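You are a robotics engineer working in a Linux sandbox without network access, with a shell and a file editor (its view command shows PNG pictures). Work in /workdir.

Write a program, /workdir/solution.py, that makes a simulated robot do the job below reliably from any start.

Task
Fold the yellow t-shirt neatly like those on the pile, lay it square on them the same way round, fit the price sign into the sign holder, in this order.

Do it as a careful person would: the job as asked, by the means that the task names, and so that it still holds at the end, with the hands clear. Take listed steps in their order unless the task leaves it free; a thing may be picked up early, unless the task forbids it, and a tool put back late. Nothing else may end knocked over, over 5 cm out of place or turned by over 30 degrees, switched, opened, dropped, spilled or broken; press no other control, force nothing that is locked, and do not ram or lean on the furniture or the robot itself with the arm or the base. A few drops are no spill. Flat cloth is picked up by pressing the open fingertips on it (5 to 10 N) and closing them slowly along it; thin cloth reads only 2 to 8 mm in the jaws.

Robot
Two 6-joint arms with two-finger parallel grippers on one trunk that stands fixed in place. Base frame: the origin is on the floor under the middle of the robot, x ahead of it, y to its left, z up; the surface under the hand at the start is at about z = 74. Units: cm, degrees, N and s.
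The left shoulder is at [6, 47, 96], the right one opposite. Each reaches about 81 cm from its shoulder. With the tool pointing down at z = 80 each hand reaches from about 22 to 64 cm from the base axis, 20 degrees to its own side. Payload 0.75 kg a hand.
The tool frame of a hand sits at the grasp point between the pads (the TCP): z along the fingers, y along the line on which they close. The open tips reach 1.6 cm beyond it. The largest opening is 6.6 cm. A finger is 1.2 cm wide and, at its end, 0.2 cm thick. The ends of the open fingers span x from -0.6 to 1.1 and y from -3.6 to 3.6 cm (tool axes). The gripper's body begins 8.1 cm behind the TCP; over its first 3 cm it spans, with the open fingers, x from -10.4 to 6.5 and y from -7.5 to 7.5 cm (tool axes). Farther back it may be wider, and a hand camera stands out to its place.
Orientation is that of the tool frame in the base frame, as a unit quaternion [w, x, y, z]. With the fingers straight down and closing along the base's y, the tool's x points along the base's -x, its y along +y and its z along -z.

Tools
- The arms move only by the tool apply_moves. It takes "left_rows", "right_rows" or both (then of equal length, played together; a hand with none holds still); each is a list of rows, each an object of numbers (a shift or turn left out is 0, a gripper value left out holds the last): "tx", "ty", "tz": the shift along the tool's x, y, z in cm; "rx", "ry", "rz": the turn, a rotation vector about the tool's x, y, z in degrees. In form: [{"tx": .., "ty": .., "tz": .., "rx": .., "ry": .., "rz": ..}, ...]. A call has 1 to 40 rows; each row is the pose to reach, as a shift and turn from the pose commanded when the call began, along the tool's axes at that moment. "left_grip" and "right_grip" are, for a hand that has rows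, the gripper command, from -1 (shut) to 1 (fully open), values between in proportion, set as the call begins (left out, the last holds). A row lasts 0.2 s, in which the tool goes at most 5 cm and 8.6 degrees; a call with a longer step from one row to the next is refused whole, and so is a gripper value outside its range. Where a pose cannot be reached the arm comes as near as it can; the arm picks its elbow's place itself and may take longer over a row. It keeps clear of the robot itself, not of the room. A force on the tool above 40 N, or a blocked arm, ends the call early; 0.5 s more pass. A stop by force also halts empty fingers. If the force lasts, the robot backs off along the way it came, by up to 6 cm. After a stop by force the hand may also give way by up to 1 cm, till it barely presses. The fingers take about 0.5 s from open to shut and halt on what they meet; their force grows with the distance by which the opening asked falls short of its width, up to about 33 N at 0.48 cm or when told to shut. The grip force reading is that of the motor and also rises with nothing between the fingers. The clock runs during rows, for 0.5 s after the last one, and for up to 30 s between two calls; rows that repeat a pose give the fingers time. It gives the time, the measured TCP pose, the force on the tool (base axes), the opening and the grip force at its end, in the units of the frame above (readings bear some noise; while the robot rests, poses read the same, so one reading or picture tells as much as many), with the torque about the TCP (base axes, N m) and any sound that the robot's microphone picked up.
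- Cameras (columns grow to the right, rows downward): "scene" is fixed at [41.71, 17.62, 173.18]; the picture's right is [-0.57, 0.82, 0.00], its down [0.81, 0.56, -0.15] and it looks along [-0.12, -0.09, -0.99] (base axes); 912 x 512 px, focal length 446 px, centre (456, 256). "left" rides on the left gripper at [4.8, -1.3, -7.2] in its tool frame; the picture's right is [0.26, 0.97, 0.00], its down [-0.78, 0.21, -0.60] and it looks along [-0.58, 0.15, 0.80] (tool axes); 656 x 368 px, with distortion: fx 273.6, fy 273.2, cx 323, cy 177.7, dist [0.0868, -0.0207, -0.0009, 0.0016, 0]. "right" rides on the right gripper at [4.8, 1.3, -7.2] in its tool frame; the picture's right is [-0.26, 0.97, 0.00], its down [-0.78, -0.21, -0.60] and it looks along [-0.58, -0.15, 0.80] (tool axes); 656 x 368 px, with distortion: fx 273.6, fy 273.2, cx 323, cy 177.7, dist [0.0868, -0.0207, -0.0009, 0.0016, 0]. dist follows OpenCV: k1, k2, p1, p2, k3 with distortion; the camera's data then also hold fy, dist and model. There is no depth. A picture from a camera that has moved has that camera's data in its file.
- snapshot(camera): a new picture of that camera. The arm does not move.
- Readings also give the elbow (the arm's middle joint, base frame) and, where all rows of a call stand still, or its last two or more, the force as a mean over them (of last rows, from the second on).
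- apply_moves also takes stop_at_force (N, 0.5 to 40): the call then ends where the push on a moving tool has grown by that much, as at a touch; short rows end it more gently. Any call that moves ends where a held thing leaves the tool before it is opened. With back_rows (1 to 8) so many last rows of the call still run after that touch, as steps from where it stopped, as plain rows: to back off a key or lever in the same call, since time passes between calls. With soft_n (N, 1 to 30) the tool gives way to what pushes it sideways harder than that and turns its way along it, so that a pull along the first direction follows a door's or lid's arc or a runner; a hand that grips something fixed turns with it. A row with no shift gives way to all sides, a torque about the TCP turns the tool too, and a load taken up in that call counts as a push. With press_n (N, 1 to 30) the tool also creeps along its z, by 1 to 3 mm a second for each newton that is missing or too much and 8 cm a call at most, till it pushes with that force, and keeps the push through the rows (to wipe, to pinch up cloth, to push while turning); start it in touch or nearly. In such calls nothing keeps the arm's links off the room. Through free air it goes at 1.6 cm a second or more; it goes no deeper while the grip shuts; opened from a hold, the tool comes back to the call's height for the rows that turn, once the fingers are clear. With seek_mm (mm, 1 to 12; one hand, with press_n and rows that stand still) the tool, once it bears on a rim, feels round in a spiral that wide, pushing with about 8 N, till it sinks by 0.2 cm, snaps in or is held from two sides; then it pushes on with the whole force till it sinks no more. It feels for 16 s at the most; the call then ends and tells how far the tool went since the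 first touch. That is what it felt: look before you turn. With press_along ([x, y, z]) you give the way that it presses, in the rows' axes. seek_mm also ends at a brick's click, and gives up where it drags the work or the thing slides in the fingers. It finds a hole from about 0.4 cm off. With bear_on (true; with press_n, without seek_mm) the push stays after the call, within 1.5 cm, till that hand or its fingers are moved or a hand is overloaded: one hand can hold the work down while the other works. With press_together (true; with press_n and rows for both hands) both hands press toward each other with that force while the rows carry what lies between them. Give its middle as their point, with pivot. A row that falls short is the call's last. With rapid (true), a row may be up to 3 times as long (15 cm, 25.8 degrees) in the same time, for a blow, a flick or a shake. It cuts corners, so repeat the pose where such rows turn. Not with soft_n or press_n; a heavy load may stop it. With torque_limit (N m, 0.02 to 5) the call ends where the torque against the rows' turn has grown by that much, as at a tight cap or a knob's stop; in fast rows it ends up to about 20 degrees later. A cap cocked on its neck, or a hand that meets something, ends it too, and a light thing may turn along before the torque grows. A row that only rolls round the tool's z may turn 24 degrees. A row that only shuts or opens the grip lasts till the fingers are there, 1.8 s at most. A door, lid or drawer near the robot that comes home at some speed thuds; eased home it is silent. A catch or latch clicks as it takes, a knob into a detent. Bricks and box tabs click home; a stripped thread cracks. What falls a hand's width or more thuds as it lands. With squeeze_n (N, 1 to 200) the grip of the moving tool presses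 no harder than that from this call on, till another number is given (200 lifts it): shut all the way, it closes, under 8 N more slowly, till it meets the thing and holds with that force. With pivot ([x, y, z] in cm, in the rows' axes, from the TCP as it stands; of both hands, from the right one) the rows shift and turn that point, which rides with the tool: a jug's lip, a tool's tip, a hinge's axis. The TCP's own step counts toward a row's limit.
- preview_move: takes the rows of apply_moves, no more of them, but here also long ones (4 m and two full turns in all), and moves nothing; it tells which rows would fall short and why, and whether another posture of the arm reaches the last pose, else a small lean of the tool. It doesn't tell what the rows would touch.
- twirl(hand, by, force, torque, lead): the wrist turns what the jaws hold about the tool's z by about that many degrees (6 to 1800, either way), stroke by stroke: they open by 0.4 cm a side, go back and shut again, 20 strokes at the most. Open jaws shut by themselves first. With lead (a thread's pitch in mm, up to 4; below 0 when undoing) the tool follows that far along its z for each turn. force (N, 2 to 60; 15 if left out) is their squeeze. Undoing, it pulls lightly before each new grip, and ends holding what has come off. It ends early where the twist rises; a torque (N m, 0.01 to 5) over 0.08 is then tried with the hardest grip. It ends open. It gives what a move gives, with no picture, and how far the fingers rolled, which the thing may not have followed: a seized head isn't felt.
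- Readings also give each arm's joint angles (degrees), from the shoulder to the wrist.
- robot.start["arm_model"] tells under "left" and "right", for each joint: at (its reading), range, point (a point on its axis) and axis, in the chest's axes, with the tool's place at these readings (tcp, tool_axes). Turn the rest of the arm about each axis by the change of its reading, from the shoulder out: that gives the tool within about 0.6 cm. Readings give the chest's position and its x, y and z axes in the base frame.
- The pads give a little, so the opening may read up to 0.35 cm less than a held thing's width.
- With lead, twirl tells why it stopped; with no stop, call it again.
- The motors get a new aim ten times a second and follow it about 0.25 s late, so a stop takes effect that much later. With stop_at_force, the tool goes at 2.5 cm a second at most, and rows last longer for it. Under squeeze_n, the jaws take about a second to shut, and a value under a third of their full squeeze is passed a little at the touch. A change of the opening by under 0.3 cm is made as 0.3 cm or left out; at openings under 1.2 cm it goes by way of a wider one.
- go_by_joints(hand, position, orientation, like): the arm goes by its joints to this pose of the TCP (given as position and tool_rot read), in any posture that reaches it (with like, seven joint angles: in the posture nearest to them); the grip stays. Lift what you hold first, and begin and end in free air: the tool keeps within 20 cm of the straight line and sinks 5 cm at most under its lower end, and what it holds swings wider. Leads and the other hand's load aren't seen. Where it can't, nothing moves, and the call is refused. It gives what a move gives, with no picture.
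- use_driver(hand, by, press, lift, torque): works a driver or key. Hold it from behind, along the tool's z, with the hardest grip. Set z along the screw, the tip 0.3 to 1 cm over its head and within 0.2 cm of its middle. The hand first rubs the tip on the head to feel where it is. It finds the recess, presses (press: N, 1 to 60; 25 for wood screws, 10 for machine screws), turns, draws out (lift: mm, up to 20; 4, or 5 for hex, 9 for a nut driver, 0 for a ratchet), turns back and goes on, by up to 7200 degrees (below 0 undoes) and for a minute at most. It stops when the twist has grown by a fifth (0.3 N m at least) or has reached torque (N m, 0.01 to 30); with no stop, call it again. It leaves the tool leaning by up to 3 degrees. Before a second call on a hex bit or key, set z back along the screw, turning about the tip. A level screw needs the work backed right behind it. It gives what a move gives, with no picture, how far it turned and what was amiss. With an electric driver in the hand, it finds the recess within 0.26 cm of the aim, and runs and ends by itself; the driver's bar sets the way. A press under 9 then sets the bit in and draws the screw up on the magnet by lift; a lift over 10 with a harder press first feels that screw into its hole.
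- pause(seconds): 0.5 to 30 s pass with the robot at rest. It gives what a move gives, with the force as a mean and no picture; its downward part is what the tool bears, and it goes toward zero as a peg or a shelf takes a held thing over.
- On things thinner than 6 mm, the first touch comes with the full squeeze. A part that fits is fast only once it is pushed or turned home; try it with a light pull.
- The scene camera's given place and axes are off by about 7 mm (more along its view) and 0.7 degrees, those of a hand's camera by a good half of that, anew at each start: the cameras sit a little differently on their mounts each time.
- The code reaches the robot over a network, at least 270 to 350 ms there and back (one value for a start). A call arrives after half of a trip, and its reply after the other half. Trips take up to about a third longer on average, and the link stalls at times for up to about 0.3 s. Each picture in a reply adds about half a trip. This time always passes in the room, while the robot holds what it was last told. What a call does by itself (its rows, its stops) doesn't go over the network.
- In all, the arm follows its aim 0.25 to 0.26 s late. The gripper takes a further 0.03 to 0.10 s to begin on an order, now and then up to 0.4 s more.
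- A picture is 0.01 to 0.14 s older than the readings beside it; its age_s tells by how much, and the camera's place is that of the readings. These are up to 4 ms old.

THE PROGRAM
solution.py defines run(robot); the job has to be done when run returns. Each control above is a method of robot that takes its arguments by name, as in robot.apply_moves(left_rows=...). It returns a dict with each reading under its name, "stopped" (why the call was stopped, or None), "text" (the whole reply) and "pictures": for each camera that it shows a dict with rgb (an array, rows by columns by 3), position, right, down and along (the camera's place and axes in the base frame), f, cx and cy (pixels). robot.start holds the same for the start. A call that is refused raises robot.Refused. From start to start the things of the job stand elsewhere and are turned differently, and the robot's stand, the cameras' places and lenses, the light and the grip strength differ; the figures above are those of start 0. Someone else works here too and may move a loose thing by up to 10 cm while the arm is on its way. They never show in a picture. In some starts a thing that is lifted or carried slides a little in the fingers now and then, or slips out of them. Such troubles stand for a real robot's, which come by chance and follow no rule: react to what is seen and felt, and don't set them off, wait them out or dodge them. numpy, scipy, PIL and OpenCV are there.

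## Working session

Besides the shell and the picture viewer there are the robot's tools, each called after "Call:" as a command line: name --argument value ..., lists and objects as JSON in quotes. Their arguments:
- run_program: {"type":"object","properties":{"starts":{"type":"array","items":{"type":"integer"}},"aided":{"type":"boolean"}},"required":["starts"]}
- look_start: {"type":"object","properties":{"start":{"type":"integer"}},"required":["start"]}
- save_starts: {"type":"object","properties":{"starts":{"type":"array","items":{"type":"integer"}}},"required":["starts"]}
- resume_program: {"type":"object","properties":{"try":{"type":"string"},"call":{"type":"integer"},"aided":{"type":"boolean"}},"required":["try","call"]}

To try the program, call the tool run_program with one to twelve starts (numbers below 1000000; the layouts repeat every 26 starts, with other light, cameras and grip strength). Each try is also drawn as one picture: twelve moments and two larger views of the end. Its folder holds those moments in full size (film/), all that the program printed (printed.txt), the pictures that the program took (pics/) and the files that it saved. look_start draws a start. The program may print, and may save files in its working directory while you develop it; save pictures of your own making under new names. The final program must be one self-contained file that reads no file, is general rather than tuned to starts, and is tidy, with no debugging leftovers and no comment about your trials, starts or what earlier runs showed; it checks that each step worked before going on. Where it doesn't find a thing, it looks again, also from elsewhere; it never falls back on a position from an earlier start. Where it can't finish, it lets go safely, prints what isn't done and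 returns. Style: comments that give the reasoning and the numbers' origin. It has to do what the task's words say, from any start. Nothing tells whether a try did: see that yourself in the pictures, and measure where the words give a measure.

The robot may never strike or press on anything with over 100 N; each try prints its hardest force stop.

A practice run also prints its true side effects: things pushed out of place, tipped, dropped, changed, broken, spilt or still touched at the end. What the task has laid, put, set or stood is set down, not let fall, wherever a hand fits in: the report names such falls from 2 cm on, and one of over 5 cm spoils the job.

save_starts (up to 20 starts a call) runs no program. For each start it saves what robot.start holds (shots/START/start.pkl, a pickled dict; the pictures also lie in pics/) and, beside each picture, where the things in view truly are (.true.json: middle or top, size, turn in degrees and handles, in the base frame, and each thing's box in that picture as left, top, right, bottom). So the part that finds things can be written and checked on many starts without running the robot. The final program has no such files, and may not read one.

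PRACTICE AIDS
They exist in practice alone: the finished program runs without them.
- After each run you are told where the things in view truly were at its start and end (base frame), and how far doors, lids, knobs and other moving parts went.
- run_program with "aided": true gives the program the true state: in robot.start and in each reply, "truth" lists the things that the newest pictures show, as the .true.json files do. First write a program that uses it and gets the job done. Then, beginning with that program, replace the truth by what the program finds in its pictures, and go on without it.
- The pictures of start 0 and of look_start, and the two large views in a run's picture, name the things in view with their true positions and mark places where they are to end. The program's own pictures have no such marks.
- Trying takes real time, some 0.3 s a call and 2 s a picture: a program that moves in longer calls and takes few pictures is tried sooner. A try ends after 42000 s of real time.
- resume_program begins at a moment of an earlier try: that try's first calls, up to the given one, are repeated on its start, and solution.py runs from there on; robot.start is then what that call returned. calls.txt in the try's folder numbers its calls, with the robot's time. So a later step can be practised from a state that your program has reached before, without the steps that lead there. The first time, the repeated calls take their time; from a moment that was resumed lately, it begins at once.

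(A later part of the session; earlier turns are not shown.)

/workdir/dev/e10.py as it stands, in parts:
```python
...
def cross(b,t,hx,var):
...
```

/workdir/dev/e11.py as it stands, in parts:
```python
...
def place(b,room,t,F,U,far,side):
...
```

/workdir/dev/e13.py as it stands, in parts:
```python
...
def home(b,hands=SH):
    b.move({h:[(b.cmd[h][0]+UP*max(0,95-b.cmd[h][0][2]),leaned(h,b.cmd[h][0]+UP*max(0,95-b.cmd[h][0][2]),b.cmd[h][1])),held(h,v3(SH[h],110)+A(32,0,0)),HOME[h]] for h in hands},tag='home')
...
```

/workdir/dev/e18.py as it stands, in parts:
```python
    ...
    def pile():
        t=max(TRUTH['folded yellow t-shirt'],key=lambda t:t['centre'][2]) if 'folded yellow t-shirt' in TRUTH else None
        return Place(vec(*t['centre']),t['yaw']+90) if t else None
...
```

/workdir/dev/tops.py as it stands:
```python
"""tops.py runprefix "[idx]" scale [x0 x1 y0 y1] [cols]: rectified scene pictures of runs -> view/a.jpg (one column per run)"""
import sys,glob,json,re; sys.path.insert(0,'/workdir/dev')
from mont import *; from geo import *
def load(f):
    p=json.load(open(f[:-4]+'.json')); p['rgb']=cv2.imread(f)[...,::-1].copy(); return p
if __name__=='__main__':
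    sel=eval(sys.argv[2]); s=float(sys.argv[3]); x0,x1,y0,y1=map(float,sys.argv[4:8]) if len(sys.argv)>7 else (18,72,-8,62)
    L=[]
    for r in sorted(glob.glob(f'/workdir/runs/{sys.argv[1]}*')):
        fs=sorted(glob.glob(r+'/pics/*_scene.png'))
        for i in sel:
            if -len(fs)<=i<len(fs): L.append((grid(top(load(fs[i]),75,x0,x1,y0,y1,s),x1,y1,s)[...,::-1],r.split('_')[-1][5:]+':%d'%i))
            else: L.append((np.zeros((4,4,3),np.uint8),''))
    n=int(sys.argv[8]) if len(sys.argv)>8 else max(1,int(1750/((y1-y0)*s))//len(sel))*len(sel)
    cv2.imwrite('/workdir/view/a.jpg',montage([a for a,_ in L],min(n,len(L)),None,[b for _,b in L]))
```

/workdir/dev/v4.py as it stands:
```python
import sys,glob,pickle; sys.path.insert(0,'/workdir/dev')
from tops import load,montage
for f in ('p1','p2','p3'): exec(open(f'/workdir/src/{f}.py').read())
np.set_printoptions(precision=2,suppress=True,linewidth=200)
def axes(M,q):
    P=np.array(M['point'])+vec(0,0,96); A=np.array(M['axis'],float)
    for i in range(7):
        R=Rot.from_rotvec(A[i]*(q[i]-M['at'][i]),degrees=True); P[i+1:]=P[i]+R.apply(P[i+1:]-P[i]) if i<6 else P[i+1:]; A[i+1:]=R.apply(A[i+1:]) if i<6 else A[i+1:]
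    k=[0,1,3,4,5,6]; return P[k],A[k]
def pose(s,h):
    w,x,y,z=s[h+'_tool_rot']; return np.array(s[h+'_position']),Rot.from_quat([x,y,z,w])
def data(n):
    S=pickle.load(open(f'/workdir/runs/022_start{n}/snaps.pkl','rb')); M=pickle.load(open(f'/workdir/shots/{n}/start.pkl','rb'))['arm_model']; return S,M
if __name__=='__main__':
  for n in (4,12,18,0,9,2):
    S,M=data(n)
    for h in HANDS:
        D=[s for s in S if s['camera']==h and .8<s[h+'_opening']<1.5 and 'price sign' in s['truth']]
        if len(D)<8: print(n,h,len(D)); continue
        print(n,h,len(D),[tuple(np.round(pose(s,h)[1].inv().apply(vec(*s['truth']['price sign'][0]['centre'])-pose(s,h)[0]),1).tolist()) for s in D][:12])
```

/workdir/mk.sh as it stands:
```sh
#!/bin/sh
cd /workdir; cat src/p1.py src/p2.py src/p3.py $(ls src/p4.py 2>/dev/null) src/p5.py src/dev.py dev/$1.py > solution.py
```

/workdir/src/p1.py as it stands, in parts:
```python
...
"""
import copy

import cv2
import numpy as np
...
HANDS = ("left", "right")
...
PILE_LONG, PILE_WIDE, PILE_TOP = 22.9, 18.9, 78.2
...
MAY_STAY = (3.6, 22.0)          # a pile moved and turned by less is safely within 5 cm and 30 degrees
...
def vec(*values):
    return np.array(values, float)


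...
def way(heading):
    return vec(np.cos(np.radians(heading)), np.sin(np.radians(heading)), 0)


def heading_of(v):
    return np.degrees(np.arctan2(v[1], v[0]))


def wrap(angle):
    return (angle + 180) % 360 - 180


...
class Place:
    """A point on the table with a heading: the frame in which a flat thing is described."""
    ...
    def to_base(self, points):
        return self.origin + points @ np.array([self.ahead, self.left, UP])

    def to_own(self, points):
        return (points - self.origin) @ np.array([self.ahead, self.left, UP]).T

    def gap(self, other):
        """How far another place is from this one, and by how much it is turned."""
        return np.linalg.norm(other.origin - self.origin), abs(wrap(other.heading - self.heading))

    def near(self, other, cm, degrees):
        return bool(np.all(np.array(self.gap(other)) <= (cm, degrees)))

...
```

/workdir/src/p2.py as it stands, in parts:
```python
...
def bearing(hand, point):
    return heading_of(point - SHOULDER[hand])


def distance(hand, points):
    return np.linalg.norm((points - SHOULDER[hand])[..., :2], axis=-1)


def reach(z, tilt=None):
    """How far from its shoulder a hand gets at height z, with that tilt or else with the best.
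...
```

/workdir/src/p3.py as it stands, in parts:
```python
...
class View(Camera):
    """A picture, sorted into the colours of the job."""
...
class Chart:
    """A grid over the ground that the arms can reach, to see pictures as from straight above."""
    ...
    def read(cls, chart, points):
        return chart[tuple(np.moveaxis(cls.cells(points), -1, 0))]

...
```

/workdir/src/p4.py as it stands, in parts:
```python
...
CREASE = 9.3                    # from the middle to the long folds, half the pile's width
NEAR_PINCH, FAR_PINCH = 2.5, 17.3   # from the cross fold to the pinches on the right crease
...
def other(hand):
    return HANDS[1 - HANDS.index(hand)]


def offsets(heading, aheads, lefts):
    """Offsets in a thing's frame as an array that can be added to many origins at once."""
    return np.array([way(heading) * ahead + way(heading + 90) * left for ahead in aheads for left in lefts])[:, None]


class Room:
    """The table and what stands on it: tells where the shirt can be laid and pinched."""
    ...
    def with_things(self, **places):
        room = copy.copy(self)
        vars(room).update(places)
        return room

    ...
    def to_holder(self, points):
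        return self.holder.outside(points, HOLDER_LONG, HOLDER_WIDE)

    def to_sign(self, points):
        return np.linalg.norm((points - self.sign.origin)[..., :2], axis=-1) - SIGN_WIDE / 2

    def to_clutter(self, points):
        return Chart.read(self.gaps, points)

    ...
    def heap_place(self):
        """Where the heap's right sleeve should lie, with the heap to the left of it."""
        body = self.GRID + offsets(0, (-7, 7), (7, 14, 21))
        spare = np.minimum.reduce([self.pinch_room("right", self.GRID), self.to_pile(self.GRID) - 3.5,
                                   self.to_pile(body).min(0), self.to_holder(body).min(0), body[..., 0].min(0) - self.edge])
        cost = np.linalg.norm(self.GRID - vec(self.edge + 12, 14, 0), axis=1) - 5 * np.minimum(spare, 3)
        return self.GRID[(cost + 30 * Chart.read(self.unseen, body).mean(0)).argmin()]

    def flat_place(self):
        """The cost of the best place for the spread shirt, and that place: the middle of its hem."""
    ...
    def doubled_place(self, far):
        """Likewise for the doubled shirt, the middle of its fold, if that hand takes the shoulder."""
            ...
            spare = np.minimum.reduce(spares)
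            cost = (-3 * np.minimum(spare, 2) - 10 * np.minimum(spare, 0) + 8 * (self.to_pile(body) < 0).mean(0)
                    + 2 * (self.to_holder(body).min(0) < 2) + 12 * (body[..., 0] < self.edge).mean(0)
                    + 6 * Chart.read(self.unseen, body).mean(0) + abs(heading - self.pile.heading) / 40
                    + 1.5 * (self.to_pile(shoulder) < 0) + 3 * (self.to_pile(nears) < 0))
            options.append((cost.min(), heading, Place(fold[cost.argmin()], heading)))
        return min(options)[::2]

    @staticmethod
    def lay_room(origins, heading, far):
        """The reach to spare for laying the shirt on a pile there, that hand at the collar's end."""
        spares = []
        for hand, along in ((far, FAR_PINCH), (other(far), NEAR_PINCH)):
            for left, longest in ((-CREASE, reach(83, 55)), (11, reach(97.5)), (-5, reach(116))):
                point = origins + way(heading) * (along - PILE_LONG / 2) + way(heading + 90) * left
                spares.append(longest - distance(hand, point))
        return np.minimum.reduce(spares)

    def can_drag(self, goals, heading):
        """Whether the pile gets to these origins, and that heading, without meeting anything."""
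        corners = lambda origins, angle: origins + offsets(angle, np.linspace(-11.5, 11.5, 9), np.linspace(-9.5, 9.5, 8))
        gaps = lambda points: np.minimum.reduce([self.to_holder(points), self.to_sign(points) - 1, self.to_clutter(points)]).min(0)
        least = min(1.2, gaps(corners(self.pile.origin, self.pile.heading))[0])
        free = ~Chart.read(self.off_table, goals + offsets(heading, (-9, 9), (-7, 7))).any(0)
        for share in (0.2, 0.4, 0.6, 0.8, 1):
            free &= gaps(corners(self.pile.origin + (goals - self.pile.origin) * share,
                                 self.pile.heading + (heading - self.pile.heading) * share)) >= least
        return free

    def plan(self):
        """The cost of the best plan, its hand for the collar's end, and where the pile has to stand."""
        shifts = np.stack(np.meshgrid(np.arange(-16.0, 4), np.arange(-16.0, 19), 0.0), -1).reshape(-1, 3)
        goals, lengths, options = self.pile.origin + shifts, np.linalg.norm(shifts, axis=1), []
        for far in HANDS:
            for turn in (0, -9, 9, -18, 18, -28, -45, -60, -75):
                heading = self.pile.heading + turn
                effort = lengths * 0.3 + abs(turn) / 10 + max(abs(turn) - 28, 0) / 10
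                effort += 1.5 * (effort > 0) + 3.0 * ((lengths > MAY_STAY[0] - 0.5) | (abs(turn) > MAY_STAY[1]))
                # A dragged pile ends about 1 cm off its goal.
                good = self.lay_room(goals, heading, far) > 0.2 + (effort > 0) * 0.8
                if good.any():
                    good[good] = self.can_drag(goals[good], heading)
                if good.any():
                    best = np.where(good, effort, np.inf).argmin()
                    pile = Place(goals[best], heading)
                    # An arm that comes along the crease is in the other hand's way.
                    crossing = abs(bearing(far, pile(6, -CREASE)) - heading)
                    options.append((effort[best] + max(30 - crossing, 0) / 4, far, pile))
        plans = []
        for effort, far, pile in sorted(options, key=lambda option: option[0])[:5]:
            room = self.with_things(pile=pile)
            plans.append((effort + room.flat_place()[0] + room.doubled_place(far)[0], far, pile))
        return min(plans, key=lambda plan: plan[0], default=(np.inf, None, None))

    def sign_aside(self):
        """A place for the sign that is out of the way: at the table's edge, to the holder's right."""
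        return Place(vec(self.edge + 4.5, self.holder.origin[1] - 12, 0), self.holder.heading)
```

View /workdir/view/a.jpg

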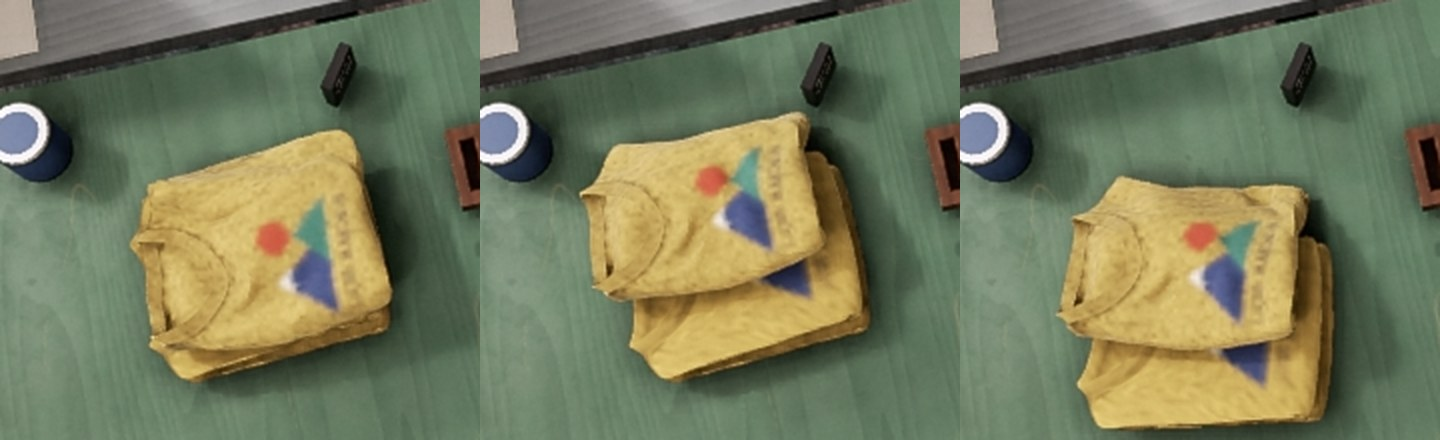

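```bash
cd /workdir
cat dev/pt2.py dev/pt3.py; sed -n 283,295p src/p3.py; grep -n "def sign_grip" -A75 runs/023_start19/solution.py; cd dev; python3 pt3.py
```

```text
from v4 import *; exec(open('/workdir/src/p4.py').read()); from plantest import room as old; import time
Place.__repr__=lambda s:'(%3.0f %3.0f h%3.0f)'%(s.origin[0],s.origin[1],s.heading)
def room(n):
    o=old(n%26); r=Room.__new__(Room); r.holder=Place(o.holder,90); r.sign=Place(o.sign,100); r.pile=Place(o.pile,o.pu); hx,hy=o.holder[:2]
    P=Chart.POINTS; r.edge=hx-8.3; v=View(load(f'/workdir/shots/{n}/pics/000_scene.png')); r.unseen=~v.sees(P+UP*TABLE); r.off_table=(P[...,0]<r.edge)|(P[...,1]<hy-18)
    r.gaps=np.minimum(Place(vec(hx+13,hy+70,0),0).outside(P,20,20),np.hypot(P[...,0]-hx-41.5,P[...,1]-hy+11.5)-3).clip(0); return r
if __name__=='__main__':
  for n in eval(sys.argv[1]):
    t=time.time(); r=room(n)
    c,far,g=r.plan(); r2=r.with_things(sign=r.sign_aside()); c2,far2,g2=r2.plan(); print('%5.1f %5.1f'%(c,c2),end=' ')
    if c2<c-4: c,far,g,r=c2,far2,g2,r2; print('S',end='')
    else: print(' ',end='')
    if far is None: print(n,'NONE'); continue
    q=r.with_things(pile=g); f=q.flat_place(); d=q.doubled_place(far)
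    print('%2d %s %-5s shift %3.0f %3.0f %3.0f | F %5.1f %s | D %5.1f %s | T %s a%2.0f %.0fs'%(n,r.pile,far,*(g.origin-r.pile.origin)[:2],g.heading-r.pile.heading,*f,*d,q.heap_place()[:2],abs(bearing(far,g(6,-9.3))-g.heading),time.time()-t),flush=True)
from pt2 import *
for n in range(26):
    r=room(n)
    lr={f:round(float(Room.lay_room(r.pile.origin[None],r.pile.heading,f)[0]),1) for f in HANDS}
    print('%2d'%n,'holder',r.holder.origin[:2],'sign',r.sign.origin[:2],'pile',r.pile,lr,'gap h %.1f s %.1f'%(r.to_pile(r.holder.origin)-2,r.to_pile(r.sign.origin)-2.5))
def find_pile(view, near=None):
    """The pile's place, collar ahead: anywhere, or within 12 cm of where it was."""
    cloth = ndimage.binary_fill_holes(Chart.of(view, "cloth", PILE_TOP) > 0.5)
    spots = Chart.POINTS[::8, ::8][ndimage.binary_dilation(cloth, iterations=16)[::8, ::8]]
    headings = range(-180, 180, 12) if near is None else near.heading + np.arange(-36, 37, 12)
    suns = [blob.mean(0) for blob in Chart.blobs(Chart.of(view, "sun", PILE_TOP) > 0.5, 2) if len(blob) < 300]
    guesses = [Place(sun + way(heading) + 2.35 * way(heading + 90), heading) for sun in suns for heading in headings]
    guesses += [Place(spot, heading) for spot in spots for heading in headings if abs(wrap(heading)) < 50]
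    guesses = [guess for guess in guesses if near is None or np.linalg.norm(guess.origin - near.origin) < 12]
    if not guesses:
        return None
    place = fit(view, PILE_LOOK, guesses, (2, 1, 0.5))
    seen, contrast = PILE_LOOK[0].match(view, place, 1)
714:    def sign_grip(self, place):
715-        """The tool's turn for a sign at that place: in its plane, tipped just enough for the holder."""
716-        tilt = next((tilt for tilt in range(0, 45, 5)
717-                     if posture("right", self.holder(0, 0, 84), aim(self.holder.heading, tilt))[0] > 1), 45)
718-        return aim(nearest_turn(place.heading, bearing("right", place.origin) + 30), tilt)
719-
720-    def look_down(self, place):
721-        """The right hand's view of a place, from where its open fingers frame it."""
722-        turn = self.sign_grip(place)
723-        point = at(place.origin, 83.5) + 2 * unit(at(turn.apply([1, 0, 0]), 0))
724-        self.arms.go("right", leaned("right", point + UP * 3, turn), jaws=6.6)
725-        self.arms.settle("right", (point, turn), tries=1, step=2, hold=1)
726-        return self.hand_view("right")
727-
728-    def refine(self, look, place):
729-        view = self.look_down(place)
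730-        guesses = [Place(place(ahead, left), place.heading) for ahead in np.arange(-2, 2.1) for left in np.arange(-2, 2.1, 0.5)]
731-        found = fit(view, look, guesses, (0.6, 0.3, 0.15))
732-        seen, contrast = look[0].match(view, found, 0.3)
733-        log('REFINE', place, found, seen, contrast)  #DEV
734-        return found if seen > 0.5 and contrast > 0.4 else None
735-
736-    def pick_sign(self, sign):
737-        arms, turn = self.arms, self.sign_grip(sign)
738-        arms.settle("right", (sign(0, 0, 81.5), turn), tries=1, step=2, jaws=4)
739-        arms.settle("right", (arms.aimed["right"][0] - UP * 3.1, turn), tries=0, step=1.5)
740-        for _ in range(2):
741-            arms.go("right", (arms.aimed["right"][0] + 0.8 * (sign(0, 0, 78.4) - arms.pose("right")[0]), turn), hold=1)
742-        arms.set_jaws({"right": 0})
743-        if not 0.7 < arms.opening("right") < 1.6:
744-            raise Trouble("the sign is not between the fingers")
745-        point, turn = arms.pose("right")
746-        upright = aim(heading_of(turn.apply([0, 1, 0])) - 90)
747-        foot = sign(0, 0, TABLE) - point
748-        foot -= upright.apply([0, 1, 0]) * (foot @ upright.apply([0, 1, 0]))     # the jaws centre it
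749-        return turn.inv().apply(foot), turn.inv() * upright
750-
751-    def insert_sign(self, slot, foot, upright):
752-        """Lead the sign into the slot by one corner, which finds it from half a slot's width off."""
753-        arms = self.arms
754-
755-        def pose(ahead, left, z, lean):
756-            turn = Rot.from_rotvec(-lean * (10 * slot.left + 7 * slot.ahead), degrees=True) * aim(slot.heading) * upright.inv()
757-            return slot(ahead, left, z) - turn.apply(foot), turn
758-
759-        point, turn = arms.aimed["right"]
760-        arms.go("right", (point + UP * 4.5, turn), step=2.5)
761-        arms.settle("right", pose(0.5, -0.6, HOLDER_TOP + 1.3, 1), tries=2, step=3)
762-        self.picture("right")  #DEV
763-        arms.play({"right": [arms.aimed["right"]] * 8}, **arms.pressing("right", 4))
764-        self.picture("right")  #DEV
765-        for ahead, left, lean in ((0.5, 0.7, 1), (-0.3, 0.4, 1), (0, 0, 0)):
766-            point, turn = pose(ahead, left, 0, lean)
767-            arms.go("right", (at(point, arms.aimed["right"][0][2]), turn), step=0.2, hold=4, **arms.pressing("right", 4))
768-            self.picture("right")  #DEV
769-        arms.play({"right": [arms.aimed["right"]] * 5}, **arms.pressing("right", 8))
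770-        point, turn = arms.pose("right")
771-        return (point + turn.apply(foot))[2]
772-
773-import time, pickle, sys
774-_F=open('log.txt','w'); _T0=time.time(); _N=[0]
775-def log(*a): print(*[np.round(x,2) if isinstance(x,(np.ndarray,float)) else x for x in a],file=_F,flush=True)
776-Place.__repr__=lambda s:'(%.1f %.1f h%.1f)'%(s.origin[0],s.origin[1],s.heading)
777-def _note(s,hands):
778-    L=s.reply; f=sys._getframe(1)
779-    while isinstance(f.f_locals.get('self'),Arms) and f.f_code.co_name not in('park',): f=f.f_back
780-    extra=[l[:150] for l in L['text'].split('\n') if l and not l.startswith(('clock','left_','right_','chest','stops so far')) and 'joints allow' not in l]
781-    log(f"[{_N[0]} {f.f_code.co_name} t={L['clock']} w={time.time()-_T0:.0f}]",' | '.join(f"{h[0]} {np.round(L[h+'_position'],1)} e{np.round(s.lag(h),1)} F{np.round(L[h+'_ft_force']).astype(int)} o{L[h+'_opening']} g{L[h+'_grip_force']} q{np.round(L[h+'_joint angles'][3:]).astype(int)}" for h in hands),extra or '')
782-Arms.note=_note
783-_play=Arms.play
784-def play(self,rows,*a,**k):
785-    for h,p in rows.items():
786-        m=min(posture(h,*q)[0] for q in p)
787-        if m<0: log('   REACH',_N[0]+1,h,round(m,1))
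788-    return _play(self,rows,*a,**k)
789-Arms.play=play
 0 holder [33.5  1. ] sign [32.  -7.2] pile ( 50   4 h  4) {'left': 3.1, 'right': 0.9} gap h 3.5 s 5.1
 1 holder [38.5 -4. ] sign [ 40.5 -13. ] pile ( 57  -2 h 14) {'left': -5.7, 'right': 1.1} gap h 5.2 s 5.0
 2 holder [ 33.5 -19. ] sign [ 37.7 -30.6] pile ( 56 -20 h  2) {'left': -18.1, 'right': -10.6} gap h 8.6 s 4.3
 3 holder [ 38.5 -14. ] sign [ 35.1 -24.3] pile ( 55 -16 h 18) {'left': -15.1, 'right': -10.8} gap h 1.9 s 7.8
 4 holder [38.5  6. ] sign [39.5 -7.9] pile ( 66  12 h  4) {'left': -5.3, 'right': -15.5} gap h 14.6 s 14.0
 5 holder [38.5  1. ] sign [ 45. -11.] pile ( 58   4 h  1) {'left': -1.9, 'right': -4.8} gap h 6.1 s 3.1
 6 holder [38.5 -4. ] sign [ 36.8 -11. ] pile ( 58   2 h  0) {'left': -2.9, 'right': -3.0} gap h 5.6 s 6.8
 7 holder [ 38.5 -14. ] sign [ 34.3 -19.8] pile ( 60 -13 h-18) {'left': -14.4, 'right': -2.5} gap h 6.4 s 8.1
 8 holder [ 33.5 -14. ] sign [ 31.2 -22.5] pile ( 50 -16 h 16) {'left': -12.0, 'right': -8.0} gap h 2.1 s 6.1
 9 holder [38.5 -4. ] sign [ 34.7 -17.1] pile ( 60  -8 h  8) {'left': -12.0, 'right': -4.2} gap h 7.2 s 12.3
10 holder [38.5 -4. ] sign [ 38.  -10.9] pile ( 56  -2 h 22) {'left': -4.6, 'right': 0.3} gap h 3.0 s 5.6
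11 holder [38.5 -4. ] sign [ 38.1 -16.8] pile ( 58  -4 h  2) {'left': -7.6, 'right': 1.2} gap h 5.9 s 6.3
12 holder [33.5 -9. ] sign [ 42.5 -20.5] pile ( 62  -4 h 19) {'left': -10.7, 'right': -4.6} gap h 15.1 s 9.9
13 holder [38.5 -4. ] sign [ 45.5 -14.4] pile ( 59   3 h-26) {'left': -1.2, 'right': -5.4} gap h 4.2 s 10.0
14 holder [38.5 -4. ] sign [ 39.  -18.4] pile ( 59  -3 h -9) {'left': -6.8, 'right': -1.2} gap h 6.6 s 6.8
15 holder [38.5  1. ] sign [ 52.  -11.2] pile ( 68   7 h-20) {'left': -8.4, 'right': -14.5} gap h 12.2 s 10.6
16 holder [33.5  1. ] sign [32.4 -7.5] pile ( 56  -3 h -1) {'left': -5.3, 'right': 1.5} gap h 9.1 s 9.6
17 holder [43.5 -4. ] sign [47.5 -8.2] pile ( 66  -4 h -5) {'left': -12.7, 'right': -5.4} gap h 8.7 s 3.9
18 holder [43.5  1. ] sign [ 50.3 -12.3] pile ( 66   7 h-19) {'left': -6.7, 'right': -12.9} gap h 5.8 s 11.3
19 holder [ 38.5 -14. ] sign [ 34.6 -15.6] pile ( 57 -16 h  7) {'left': -16.3, 'right': -9.4} gap h 5.1 s 8.6
20 holder [33.5 -9. ] sign [ 40.7 -16.9] pile ( 65  -2 h 17) {'left': -11.7, 'right': -4.7} gap h 18.4 s 13.4
21 holder [38.5 -4. ] sign [ 38.9 -13.5] pile ( 57  -2 h-12) {'left': -4.6, 'right': -0.4} gap h 4.2 s 3.3
22 holder [38.5 -4. ] sign [ 34.7 -16.5] pile ( 61  -5 h -7) {'left': -10.1, 'right': -0.5} gap h 8.8 s 10.5
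23 holder [43.5 -9. ] sign [ 47. -19.] pile ( 66 -11 h  4) {'left': -18.3, 'right': -9.4} gap h 8.9 s 5.6
24 holder [33.5  1. ] sign [ 44.4 -10.8] pile ( 56   6 h  2) {'left': 0.9, 'right': -4.6} gap h 9.0 s 4.4
25 holder [43.5 -4. ] sign [ 46.  -17.5] pile ( 63  -2 h 25) {'left': -10.1, 'right': -4.9} gap h 5.1 s 8.0
```

```bash
cd /workdir; grep -n "DISTURBED\|snap" runs/026_start2/log.txt | cut -c1-60 | head -30; ls runs/026_start2/pics | grep png | head -30; sed -n 1,25p dev/v4.py; grep -h DISTURBED runs/02[456]_*/log.txt | tr '\n' ' '
```

```text
3:  snap 3 scene ('own', [[45.9, 12.1, 74.2], [52.5, 14.8, 7
5:  snap 5 scene ('own', [[45.9, 12.1, 74.2], [52.5, 14.8, 7
7:  snap 7 scene ('own', [[45.9, 12.1, 74.2], [52.5, 14.8, 7
9:  snap 9 scene ('own', [[45.9, 12.1, 74.2], [52.5, 14.8, 7
11:  snap 11 scene ('own', [[45.9, 12.1, 74.2], [52.5, 14.8,
16:  snap 15 scene ('own', [[45.9, 12.1, 74.2], [52.5, 14.8,
17:  snap 16 scene ('own', [[45.9, 12.1, 74.2], [52.5, 14.8,
18:  snap 17 scene ('own', [[45.9, 12.1, 74.2], [52.5, 14.8,
23:  snap 19 scene ('own', [[45.9, 12.1, 74.2], [52.5, 14.8,
24:DISTURBED 5.44
33:  snap 28 scene ('own', [[45.9, 12.1, 74.2], [52.5, 14.8,
37:  snap 30 scene ('own', [[45.9, 12.1, 74.2], [52.5, 14.8,
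38:DISTURBED 9.5
47:  snap 39 scene ('own', [[45.9, 12.1, 74.2], [52.5, 14.8,
51:  snap 41 scene ('own', [[45.9, 12.1, 74.2], [52.5, 14.8,
52:DISTURBED 13.81
56:  snap 45 scene ('own', [[45.9, 12.1, 74.2], [52.5, 14.8,
59:  snap 47 scene ('own', [[45.9, 12.1, 74.2], [52.5, 14.8,
60:DISTURBED 13.06
64:  snap 51 scene ('own', [[45.9, 12.1, 74.2], [52.5, 14.8,
67:  snap 53 scene ('own', [[45.9, 12.1, 74.2], [52.5, 14.8,
68:DISTURBED 12.94
72:  snap 57 scene ('own', [[45.9, 12.1, 74.2], [52.5, 14.8,
75:  snap 59 scene ('own', [[45.9, 12.1, 74.2], [52.5, 14.8,
76:DISTURBED 13.75
80:  snap 63 scene ('own', [[45.9, 12.1, 74.2], [52.5, 14.8,
000_left.png
000_right.png
000_scene.png
004_scene.png
007_scene.png
009_scene.png
011_scene.png
013_scene.png
018_scene.png
019_scene.png
020_scene.png
023_scene.png
035_scene.png
038_scene.png
049_scene.png
052_scene.png
057_scene.png
060_scene.png
065_scene.png
068_scene.png
073_scene.png
075_scene.png
079_scene.png
import sys,glob,pickle; sys.path.insert(0,'/workdir/dev')
from tops import load,montage
for f in ('p1','p2','p3'): exec(open(f'/workdir/src/{f}.py').read())
np.set_printoptions(precision=2,suppress=True,linewidth=200)
def axes(M,q):
    P=np.array(M['point'])+vec(0,0,96); A=np.array(M['axis'],float)
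    for i in range(7):
        R=Rot.from_rotvec(A[i]*(q[i]-M['at'][i]),degrees=True); P[i+1:]=P[i]+R.apply(P[i+1:]-P[i]) if i<6 else P[i+1:]; A[i+1:]=R.apply(A[i+1:]) if i<6 else A[i+1:]
    k=[0,1,3,4,5,6]; return P[k],A[k]
def pose(s,h):
    w,x,y,z=s[h+'_tool_rot']; return np.array(s[h+'_position']),Rot.from_quat([x,y,z,w])
def data(n):
    S=pickle.load(open(f'/workdir/runs/022_start{n}/snaps.pkl','rb')); M=pickle.load(open(f'/workdir/shots/{n}/start.pkl','rb'))['arm_model']; return S,M
if __name__=='__main__':
  for n in (4,12,18,0,9,2):
    S,M=data(n)
    for h in HANDS:
        D=[s for s in S if s['camera']==h and .8<s[h+'_opening']<1.5 and 'price sign' in s['truth']]
        if len(D)<8: print(n,h,len(D)); continue
        print(n,h,len(D),[tuple(np.round(pose(s,h)[1].inv().apply(vec(*s['truth']['price sign'][0]['centre'])-pose(s,h)[0]),1).tolist()) for s in D][:12])
DISTURBED 0.25 DISTURBED 0.0 DISTURBED 0.0 DISTURBED 0.0 DISTURBED 0.0 DISTURBED 0.0 DISTURBED 0.0 DISTURBED 0.06 DISTURBED 0.06 DISTURBED 1.06 DISTURBED 9.31 DISTURBED 0.0 DISTURBED 0.0 DISTURBED 0.0 DISTURBED 0.0 DISTURBED 0.0 DISTURBED 0.0 DISTURBED 0.0 DISTURBED 0.0 DISTURBED 0.0 DISTURBED 0.0 DISTURBED 0.0 DISTURBED 0.0 DISTURBED 0.0 DISTURBED 0.0 DISTURBED 0.0 DISTURBED 0.0 DISTURBED 0.0 DISTURBED 0.0 DISTURBED 0.0 DISTURBED 0.0 DISTURBED 0.0 DISTURBED 0.0 DISTURBED 0.0 DISTURBED 0.0 DISTURBED 0.06 DISTURBED 0.0 DISTURBED 6.19 DISTURBED 11.38 DISTURBED 11.0 DISTURBED 1.12 DISTURBED 1.38 DISTURBED 1.88 DISTURBED 1.75 DISTURBED 1.81 DISTURBED 0.12 DISTURBED 0.06 DISTURBED 0.19 DISTURBED 0.44 DISTURBED 0.56 DISTURBED 0.0 DISTURBED 0.06 DISTURBED 0.19 DISTURBED 0.19 DISTURBED 5.44 DISTURBED 9.5 DISTURBED 13.81 DISTURBED 13.06 DISTURBED 12.94 DISTURBED 13.75 DISTURBED 0.62 DISTURBED 1.06 DISTURBED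 0.81 DISTURBED 0.5 DISTURBED 0.0 DISTURBED 0.69 DISTURBED 0.12 DISTURBED 0.0 
```

```bash
cd /workdir/dev; cat > v19.py <<'E'
from v4 import *
a=View(load('/workdir/runs/026_start2/pics/049_scene.png')); P=load('/workdir/runs/026_start2/pics/052_scene.png'); b=View(P)
bare=ndimage.binary_erosion(a.maps['table']>0.5,iterations=3); m=bare&(b.maps['cloth']>0.5)
im=P['rgb'].copy(); im2=im.copy(); im2[m]=(255,0,255)
cv2.imwrite('/workdir/view/a.jpg',np.hstack([im,im2])[:,:,::-1])
E
python3 v19.py
```

```text
(no output)
```

View /workdir/view/a.jpg

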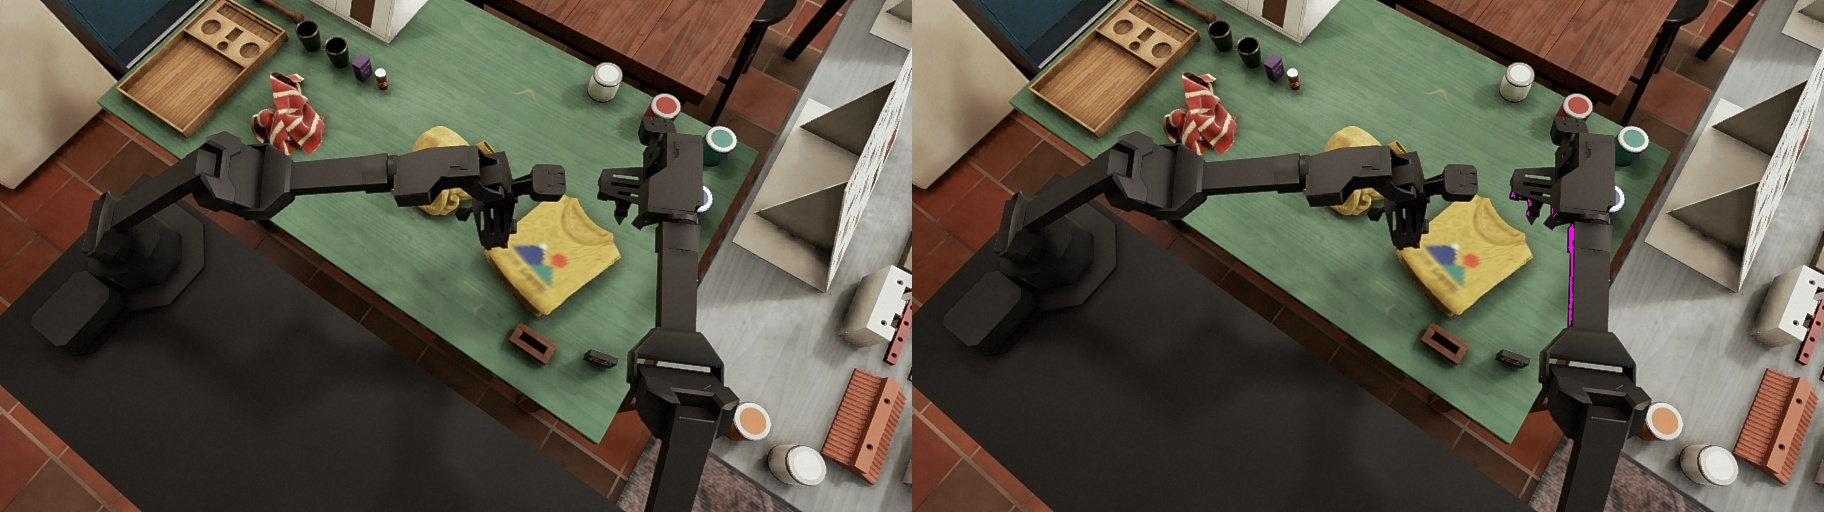

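```bash
cd /workdir; python3 - <<'E'
import re
p=open('src/p1.py').read()
p=p.replace('''    return vec(np.cos(np.radians(heading)), np.sin(np.radians(heading)), 0)''','''    angle = np.radians(heading)
    return np.stack([np.cos(angle), np.sin(angle), 0 * angle], -1)''')
p=p.replace('''    return np.degrees(np.arctan2(v[1], v[0]))''','''    return np.degrees(np.arctan2(v[..., 1], v[..., 0]))''')
open('src/p1.py','w').write(p)
p=open('src/p4.py').read()
p=p.replace('''    return np.array([way(heading) * ahead + way(heading + 90) * left for ahead in aheads for left in lefts])[:, None]
''','''    points = [way(heading) * ahead + way(heading + 90) * left for ahead in aheads for left in lefts]
    return np.reshape(points, (len(points), -1, 3))


def rotated(points, headings):
    return way(headings) * points[..., :1] + way(headings + 90) * points[..., 1:2]


def combinations(*ranges):
    return np.stack(np.meshgrid(*ranges, indexing="ij"), -1).reshape(-1, len(ranges)).astype(float)


def follow(pile, contacts, shifts, inertia):
    """The pile's origins and headings at five stages, as a point of it is moved by each shift.

    Moved off its middle it swings round; inertia (cm2) tells how little, as measured.
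    """
    headings, stages = np.full(len(shifts), pile.heading), []
    for share in np.linspace(0.2, 1, 5):
        levers = rotated(contacts, headings)
        headings = headings + np.degrees(np.cross(levers, shifts / 5)[:, 2] / (inertia + np.sum(levers ** 2, 1)))
        stages.append((pile.to_base(contacts) + shifts * share - rotated(contacts, headings), headings))
    return stages


class Stroke(NamedTuple):
    """A straight move of one hand that takes the pile along, to that place."""
    hand: str
    start: np.ndarray
    shift: np.ndarray
    heading: float
    pile: Place
''')
i=p.index('    @staticmethod\n    def lay_room'); j=p.index('    def sign_aside')
p=p[:i]+'''    @staticmethod
    def lay_cost(origins, headings, far):
        """How ill the hands would reach a pile at these places, that hand at the collar's end."""
        spares = []
        for hand, along in ((far, FAR_PINCH), (other(far), NEAR_PINCH)):
            for left, longest in ((-CREASE, reach(83, 55)), (11, reach(97.5)), (-5, reach(116))):
                spares.append(longest - distance(hand, origins + rotated(vec(along - PILE_LONG / 2, left), headings)))
        # An arm that comes along the crease is in the other hand's way.
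        crossing = np.abs(bearing(far, origins + rotated(vec(6, -CREASE), headings)) - headings)
        spare = np.minimum.reduce(spares)
        return np.maximum(1.5 - spare, 0) + 6 * np.maximum(-spare, 0) + np.maximum(35 - crossing, 0) ** 2 / 25

    def keeps_clear(self, stages):
        """Whether the pile passes these stages without meeting anything or leaving the table."""
        def gaps(origins, headings):
            rim = origins + np.vstack([offsets(headings, np.linspace(-11.4, 11.4, 9), (-9.4, 9.4)),
                                       offsets(headings, (-11.4, 11.4), np.linspace(-7, 7, 7))])
            return np.minimum.reduce([self.to_holder(rim), self.to_sign(rim) - 2, self.to_clutter(rim) - 1]).min(0)

        least = min(0.6, gaps(self.pile.origin, self.pile.heading)[0])
        origins, headings = stages[-1]
        on_table = ~Chart.read(self.off_table, origins + offsets(headings, (-8, 8), (-6, 6))).any(0)
        return on_table & np.all([gaps(*stage) >= least for stage in stages], 0)

    def push_home(self, home):
        """The push on a side of the pile that brings it nearest to its home, or None."""
        sides = np.vstack([combinations([-11.2], np.arange(-7, 7.1, 1.75), [0]),
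                           combinations(np.arange(-9, 9.1, 1.5), [9.2], [-90]),
                           combinations(np.arange(-9, 9.1, 1.5), [-9.2], [90])])
        side, slants, lengths = combinations(range(len(sides)), range(-30, 31, 10), range(2, 15, 2)).T
        contacts, inward = sides[side.astype(int)] * vec(1, 1, 0), self.pile.heading + sides[side.astype(int), 2]
        starts, shifts = self.pile.to_base(contacts), way(inward + slants) * lengths[:, None]
        stages = follow(self.pile, contacts, shifts, 60)
        origins, headings = stages[-1]
        misses = np.hypot(np.linalg.norm(origins - home.origin, axis=1), wrap(headings - home.heading) / 6)
        free, options = self.keeps_clear(stages), []
        for hand in HANDS:
            # The gripper's body clears the packet if it points at the side to within 35 degrees.
            tool = inward + np.clip(wrap(bearing(hand, starts) - inward), -35, 35)
            behind = starts - way(tool) * vec(3, 7, 12)[:, None, None]
            good = free & (distance(hand, starts + shifts - 15 * way(tool)) < 57.5) & (np.abs(wrap(tool - bearing(hand, starts))) < 45)
            good &= (self.to_holder(behind[0]) > 2) & (self.to_sign(behind).min(0) > 6) & (self.to_clutter(behind).min(0) > 7)
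            cost = np.where(good, misses + np.abs(slants) / 30, np.inf)
            k = cost.argmin()
            options.append((cost[k], Stroke(hand, starts[k], shifts[k], tool[k], Place(origins[k], headings[k]))))
        cost, stroke = min(options, key=lambda option: option[0])
        return stroke if cost < np.hypot(*home.gap(self.pile) / vec(1, 6)) - 0.5 else None

    def return_cost(self, home):
        """Grows with the number of pushes that take the pile home from here."""
        room = self
        for count in range(4):
            if home.near(room.pile, *MAY_STAY):
                return 1.5 * count
            stroke = room.push_home(home)
            if stroke is None:
                break
            room = room.with_things(pile=stroke.pile)
        return 30

    def plan(self, home):
        """The cost of the best plan, its hand for the collar's end, and its drag of the pile or None."""
        table = combinations(range(-6, 7, 3), (-5, -2.5, 0, 2.5, 5), [0], np.arange(-15, 5, 1.5), np.arange(-15, 25, 1.5), [0])
        contacts, shifts = table[:, :3], table[:, 3:]
        stages, starts = follow(self.pile, contacts, shifts, 144), self.pile.to_base(contacts)
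        origins, headings = stages[-1]
        outs = np.array([np.maximum(distance(hand, starts), distance(hand, starts + shifts)) for hand in HANDS])
        away = np.maximum(np.linalg.norm(origins - home.origin, axis=1) / MAY_STAY[0], np.abs(wrap(headings - home.heading)) / MAY_STAY[1])
        effort = (2 + 0.2 * np.linalg.norm(shifts, axis=1) + 0.15 * np.linalg.norm(contacts, axis=1) + 1.5 * (away > 0.85)
                  + 2 * np.maximum(outs.min(0) - 72, 0) + 99 * ~self.keeps_clear(stages))
        plans = []
        for far in HANDS:
            options = [(self.lay_cost(self.pile.origin, self.pile.heading, far), None)]
            costs = effort + self.lay_cost(origins, headings, far)
            for _ in range(4):
                k = costs.argmin()
                hand = HANDS[outs[:, k].argmin()]
                options.append((costs[k], Stroke(hand, starts[k], shifts[k], bearing(hand, starts[k]), Place(origins[k], headings[k]))))
                costs[np.linalg.norm(origins - origins[k], axis=1) < 3.5] = np.inf
            plans += [(cost, far, stroke) for cost, stroke in options]
        rated = []
        for cost, far, stroke in sorted(plans, key=lambda plan: plan[0])[:7]:
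            room = self.with_things(pile=stroke.pile) if stroke else self
            rated.append((cost + room.flat_place()[0] + room.doubled_place(far)[0] + room.return_cost(home), far, stroke))
        return min(rated, key=lambda plan: plan[0])

'''+p[j:]
open('src/p4.py','w').write(p)
p=open('src/p1.py').read()
p=p.replace('import copy\n','import copy\nfrom typing import NamedTuple\n'); open('src/p1.py','w').write(p)
E
cat > dev/pt4.py <<'E'
from pt2 import *
for n in eval(sys.argv[1]):
    t=time.time(); r=room(n); H=r.pile
    c,far,s=r.plan(H); r2=r.with_things(sign=r.sign_aside()); c2,far2,s2=r2.plan(H); print('%5.1f %5.1f'%(c,c2),end=' ')
    if c2<c-4: c,far,s,r=c2,far2,s2,r2; print('S',end='')
    else: print(' ',end='')
    g=s.pile if s else H; q=r.with_things(pile=g); f=q.flat_place(); d=q.doubled_place(far)
    print('%2d %s %-5s -> %s %s L%.1f R%.1f| F %5.1f %s | D %5.1f %s | T %s a%2.0f %.0fs'%(n,H,far,g,s and (s.hand[0],*H.to_own(s.start)[:2].round().tolist()),Room.lay_cost(g.origin,g.heading,far),q.return_cost(H),*f,*d,q.heap_place()[:2],abs(bearing(far,g(6,-9.3))-g.heading),time.time()-t),flush=True)
E
cd dev; (python3 pt4.py "range(13)" > /tmp/a.txt 2>&1 &  python3 pt4.py "range(13,26)" > /tmp/b.txt 2>&1; wait); cat /tmp/a.txt /tmp/b.txt
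```

```text
 -0.3  -1.7   0 ( 50   4 h  4) left  -> ( 50   4 h  4) None L0.0 R0.0| F   2.0 ( 32  43 h-50) | D  -2.3 ( 28  27 h  0) | T [34. 17.] a50 4s
  1.6  -1.7   1 ( 57  -2 h 14) right -> ( 56  -4 h  7) ('r', 6.0, -5.0) L4.5 R0.0| F  -3.7 ( 39  39 h-50) | D  -3.1 ( 41  28 h-45) | T [41. 13.] a24 4s
 -1.7  -1.7   2 ( 56 -20 h  2) right -> ( 56  -8 h-11) ('r', -3.0, 0.0) L0.0 R1.5| F  -4.4 ( 36  25 h-55) | D  -5.2 ( 36  26 h-45) | T [37. 14.] a39 5s
  0.9   0.9   3 ( 55 -16 h 18) right -> ( 54  -7 h -5) ('r', -6.0, 0.0) L0.0 R1.5| F  -2.6 ( 39  32 h-65) | D  -4.8 ( 40  28 h-40) | T [41. 13.] a35 5s
 10.3  11.7   4 ( 66  12 h  4) left  -> ( 57   8 h  4) ('l', 0.0, 0.0) L0.2 R1.5| F   2.3 ( 36  42 h-50) | D   1.0 ( 37  26 h-15) | T [39. 16.] a43 4s
  3.2   3.2   5 ( 58   4 h  1) left  -> ( 57   7 h -4) ('l', -3.0, -2.0) L0.3 R0.0| F   0.6 ( 37  38 h-55) | D  -1.0 ( 36  22 h-10) | T [40. 13.] a38 4s
  1.7  -0.8   6 ( 58   2 h  0) right -> ( 55  -5 h -3) ('r', 0.0, -2.0) L0.1 R1.5| F  -2.4 ( 40  39 h-50) | D  -3.0 ( 43  29 h-55) | T [41. 13.] a33 5s
 -6.7  -6.7   7 ( 60 -13 h-18) right -> ( 58 -10 h-23) ('r', -3.0, -2.0) L0.0 R0.0| F  -4.4 ( 38  27 h-45) | D  -5.6 ( 40  26 h-40) | T [41. 13.] a48 5s
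 -4.5  -4.5   8 ( 50 -16 h 16) right -> ( 54  -8 h -6) ('r', -6.0, 2.0) L0.0 R1.5| F  -6.8 ( 25  22 h  0) | D  -6.0 ( 29  19 h -5) | T [37. 14.] a35 5s
 -3.0  -3.0   9 ( 60  -8 h  8) right -> ( 58  -6 h -1) ('r', -6.0, -5.0) L1.8 R0.0| F  -4.9 ( 41  36 h-50) | D  -3.9 ( 41  28 h-45) | T [41. 13.] a30 5s
  6.4   1.3 S10 ( 56  -2 h 22) right -> ( 53 -10 h -3) ('r', 6.0, -5.0) L1.7 R1.5| F  -4.9 ( 39  33 h-45) | D  -3.9 ( 43  27 h-55) | T [41. 13.] a31 4s
 -4.6  -4.6  11 ( 58  -4 h  2) right -> ( 58  -4 h  2) None L2.1 R0.0| F  -4.1 ( 41  37 h-55) | D  -2.6 ( 43  30 h-60) | T [41. 13.] a28 5s
 -2.7  -2.7  12 ( 62  -4 h 19) right -> ( 52  -5 h -1) ('r', 0.0, -5.0) L0.1 R1.5| F  -6.0 ( 22  25 h  0) | D  -5.0 ( 33  27 h-30) | T [37. 14.] a33 5s
  6.5  -2.8 S13 ( 59   3 h-26) right -> ( 59  -7 h-22) ('r', -0.0, -3.0) L0.1 R1.5| F  -5.4 ( 40  33 h-45) | D  -5.0 ( 46  28 h-60) | T [41. 13.] a50 5s
 -3.6  -3.6  14 ( 59  -3 h -9) right -> ( 58  -4 h -9) ('r', 0.0, 0.0) L0.6 R0.0| F  -4.4 ( 41  36 h-55) | D  -2.1 ( 41  32 h-50) | T [41. 13.] a39 5s
  7.2   5.1  15 ( 68   7 h-20) left  -> ( 59   8 h -2) ('l', 0.0, 5.0) L1.4 R1.5| F  -1.7 ( 37  39 h-50) | D  -2.1 ( 40  23 h-10) | T [40. 13.] a37 5s
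 -7.6  -8.2  16 ( 56  -3 h -1) right -> ( 56  -3 h -1) None L0.2 R0.0| F  -4.0 ( 23  26 h  0) | D  -3.8 ( 37  32 h-50) | T [37. 13.] a33 5s
 30.7   5.3 S17 ( 66  -4 h -5) right -> ( 61  -9 h-19) ('r', 3.0, -5.0) L1.5 R1.5| F  -3.4 ( 40  32 h-40) | D  -2.3 ( 46  26 h-50) | T [45. 10.] a44 4s
 12.9  12.9  18 ( 66   7 h-19) left  -> ( 58   7 h -3) ('l', -3.0, 5.0) L1.4 R1.5| F   4.9 ( 42  38 h-60) | D  -1.0 ( 40  22 h-10) | T [43. 14.] a37 4s
 -1.4  -1.4  19 ( 57 -16 h  7) right -> ( 55  -8 h -5) ('r', -3.0, -2.0) L0.1 R1.5| F  -4.0 ( 26  22 h  0) | D  -5.0 ( 41  29 h-45) | T [41. 13.] a34 5s
 -0.5  -2.7  20 ( 65  -2 h 17) right -> ( 56  -3 h -1) ('r', -3.0, -5.0) L0.2 R1.5| F  -4.6 ( 39  34 h-60) | D  -4.0 ( 28  21 h  0) | T [37. 14.] a33 5s
 -3.2  -2.9  21 ( 57  -2 h-12) right -> ( 57  -5 h-12) ('r', 0.0, 0.0) L0.0 R0.0| F  -3.6 ( 40  38 h-55) | D  -2.2 ( 41  32 h-50) | T [41. 13.] a42 5s
 -4.4  -4.4  22 ( 61  -5 h -7) right -> ( 58  -5 h -7) ('r', 0.0, 0.0) L0.0 R0.0| F  -4.4 ( 41  36 h-55) | D  -2.6 ( 42  30 h-55) | T [41. 13.] a36 5s
 14.8   6.8 S23 ( 66 -11 h  4) right -> ( 58  -6 h -7) ('r', -6.0, -0.0) L0.0 R1.5| F   0.5 ( 28  23 h  0) | D  -1.6 ( 46  29 h-55) | T [45. 11.] a36 4s
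 -5.4  -4.8  24 ( 56   6 h  2) left  -> ( 56   6 h  2) None L0.6 R0.0| F  -3.4 ( 34  39 h-55) | D  -2.6 ( 39  24 h-20) | T [37. 13.] a44 4s
 15.1  15.1  25 ( 63  -2 h 25) left  -> ( 56   7 h 29) ('l', 0.0, 5.0) L0.2 R1.5| F   5.3 ( 40  41 h-50) | D   1.6 ( 42  24 h-25) | T [43. 15.] a66 4s
```

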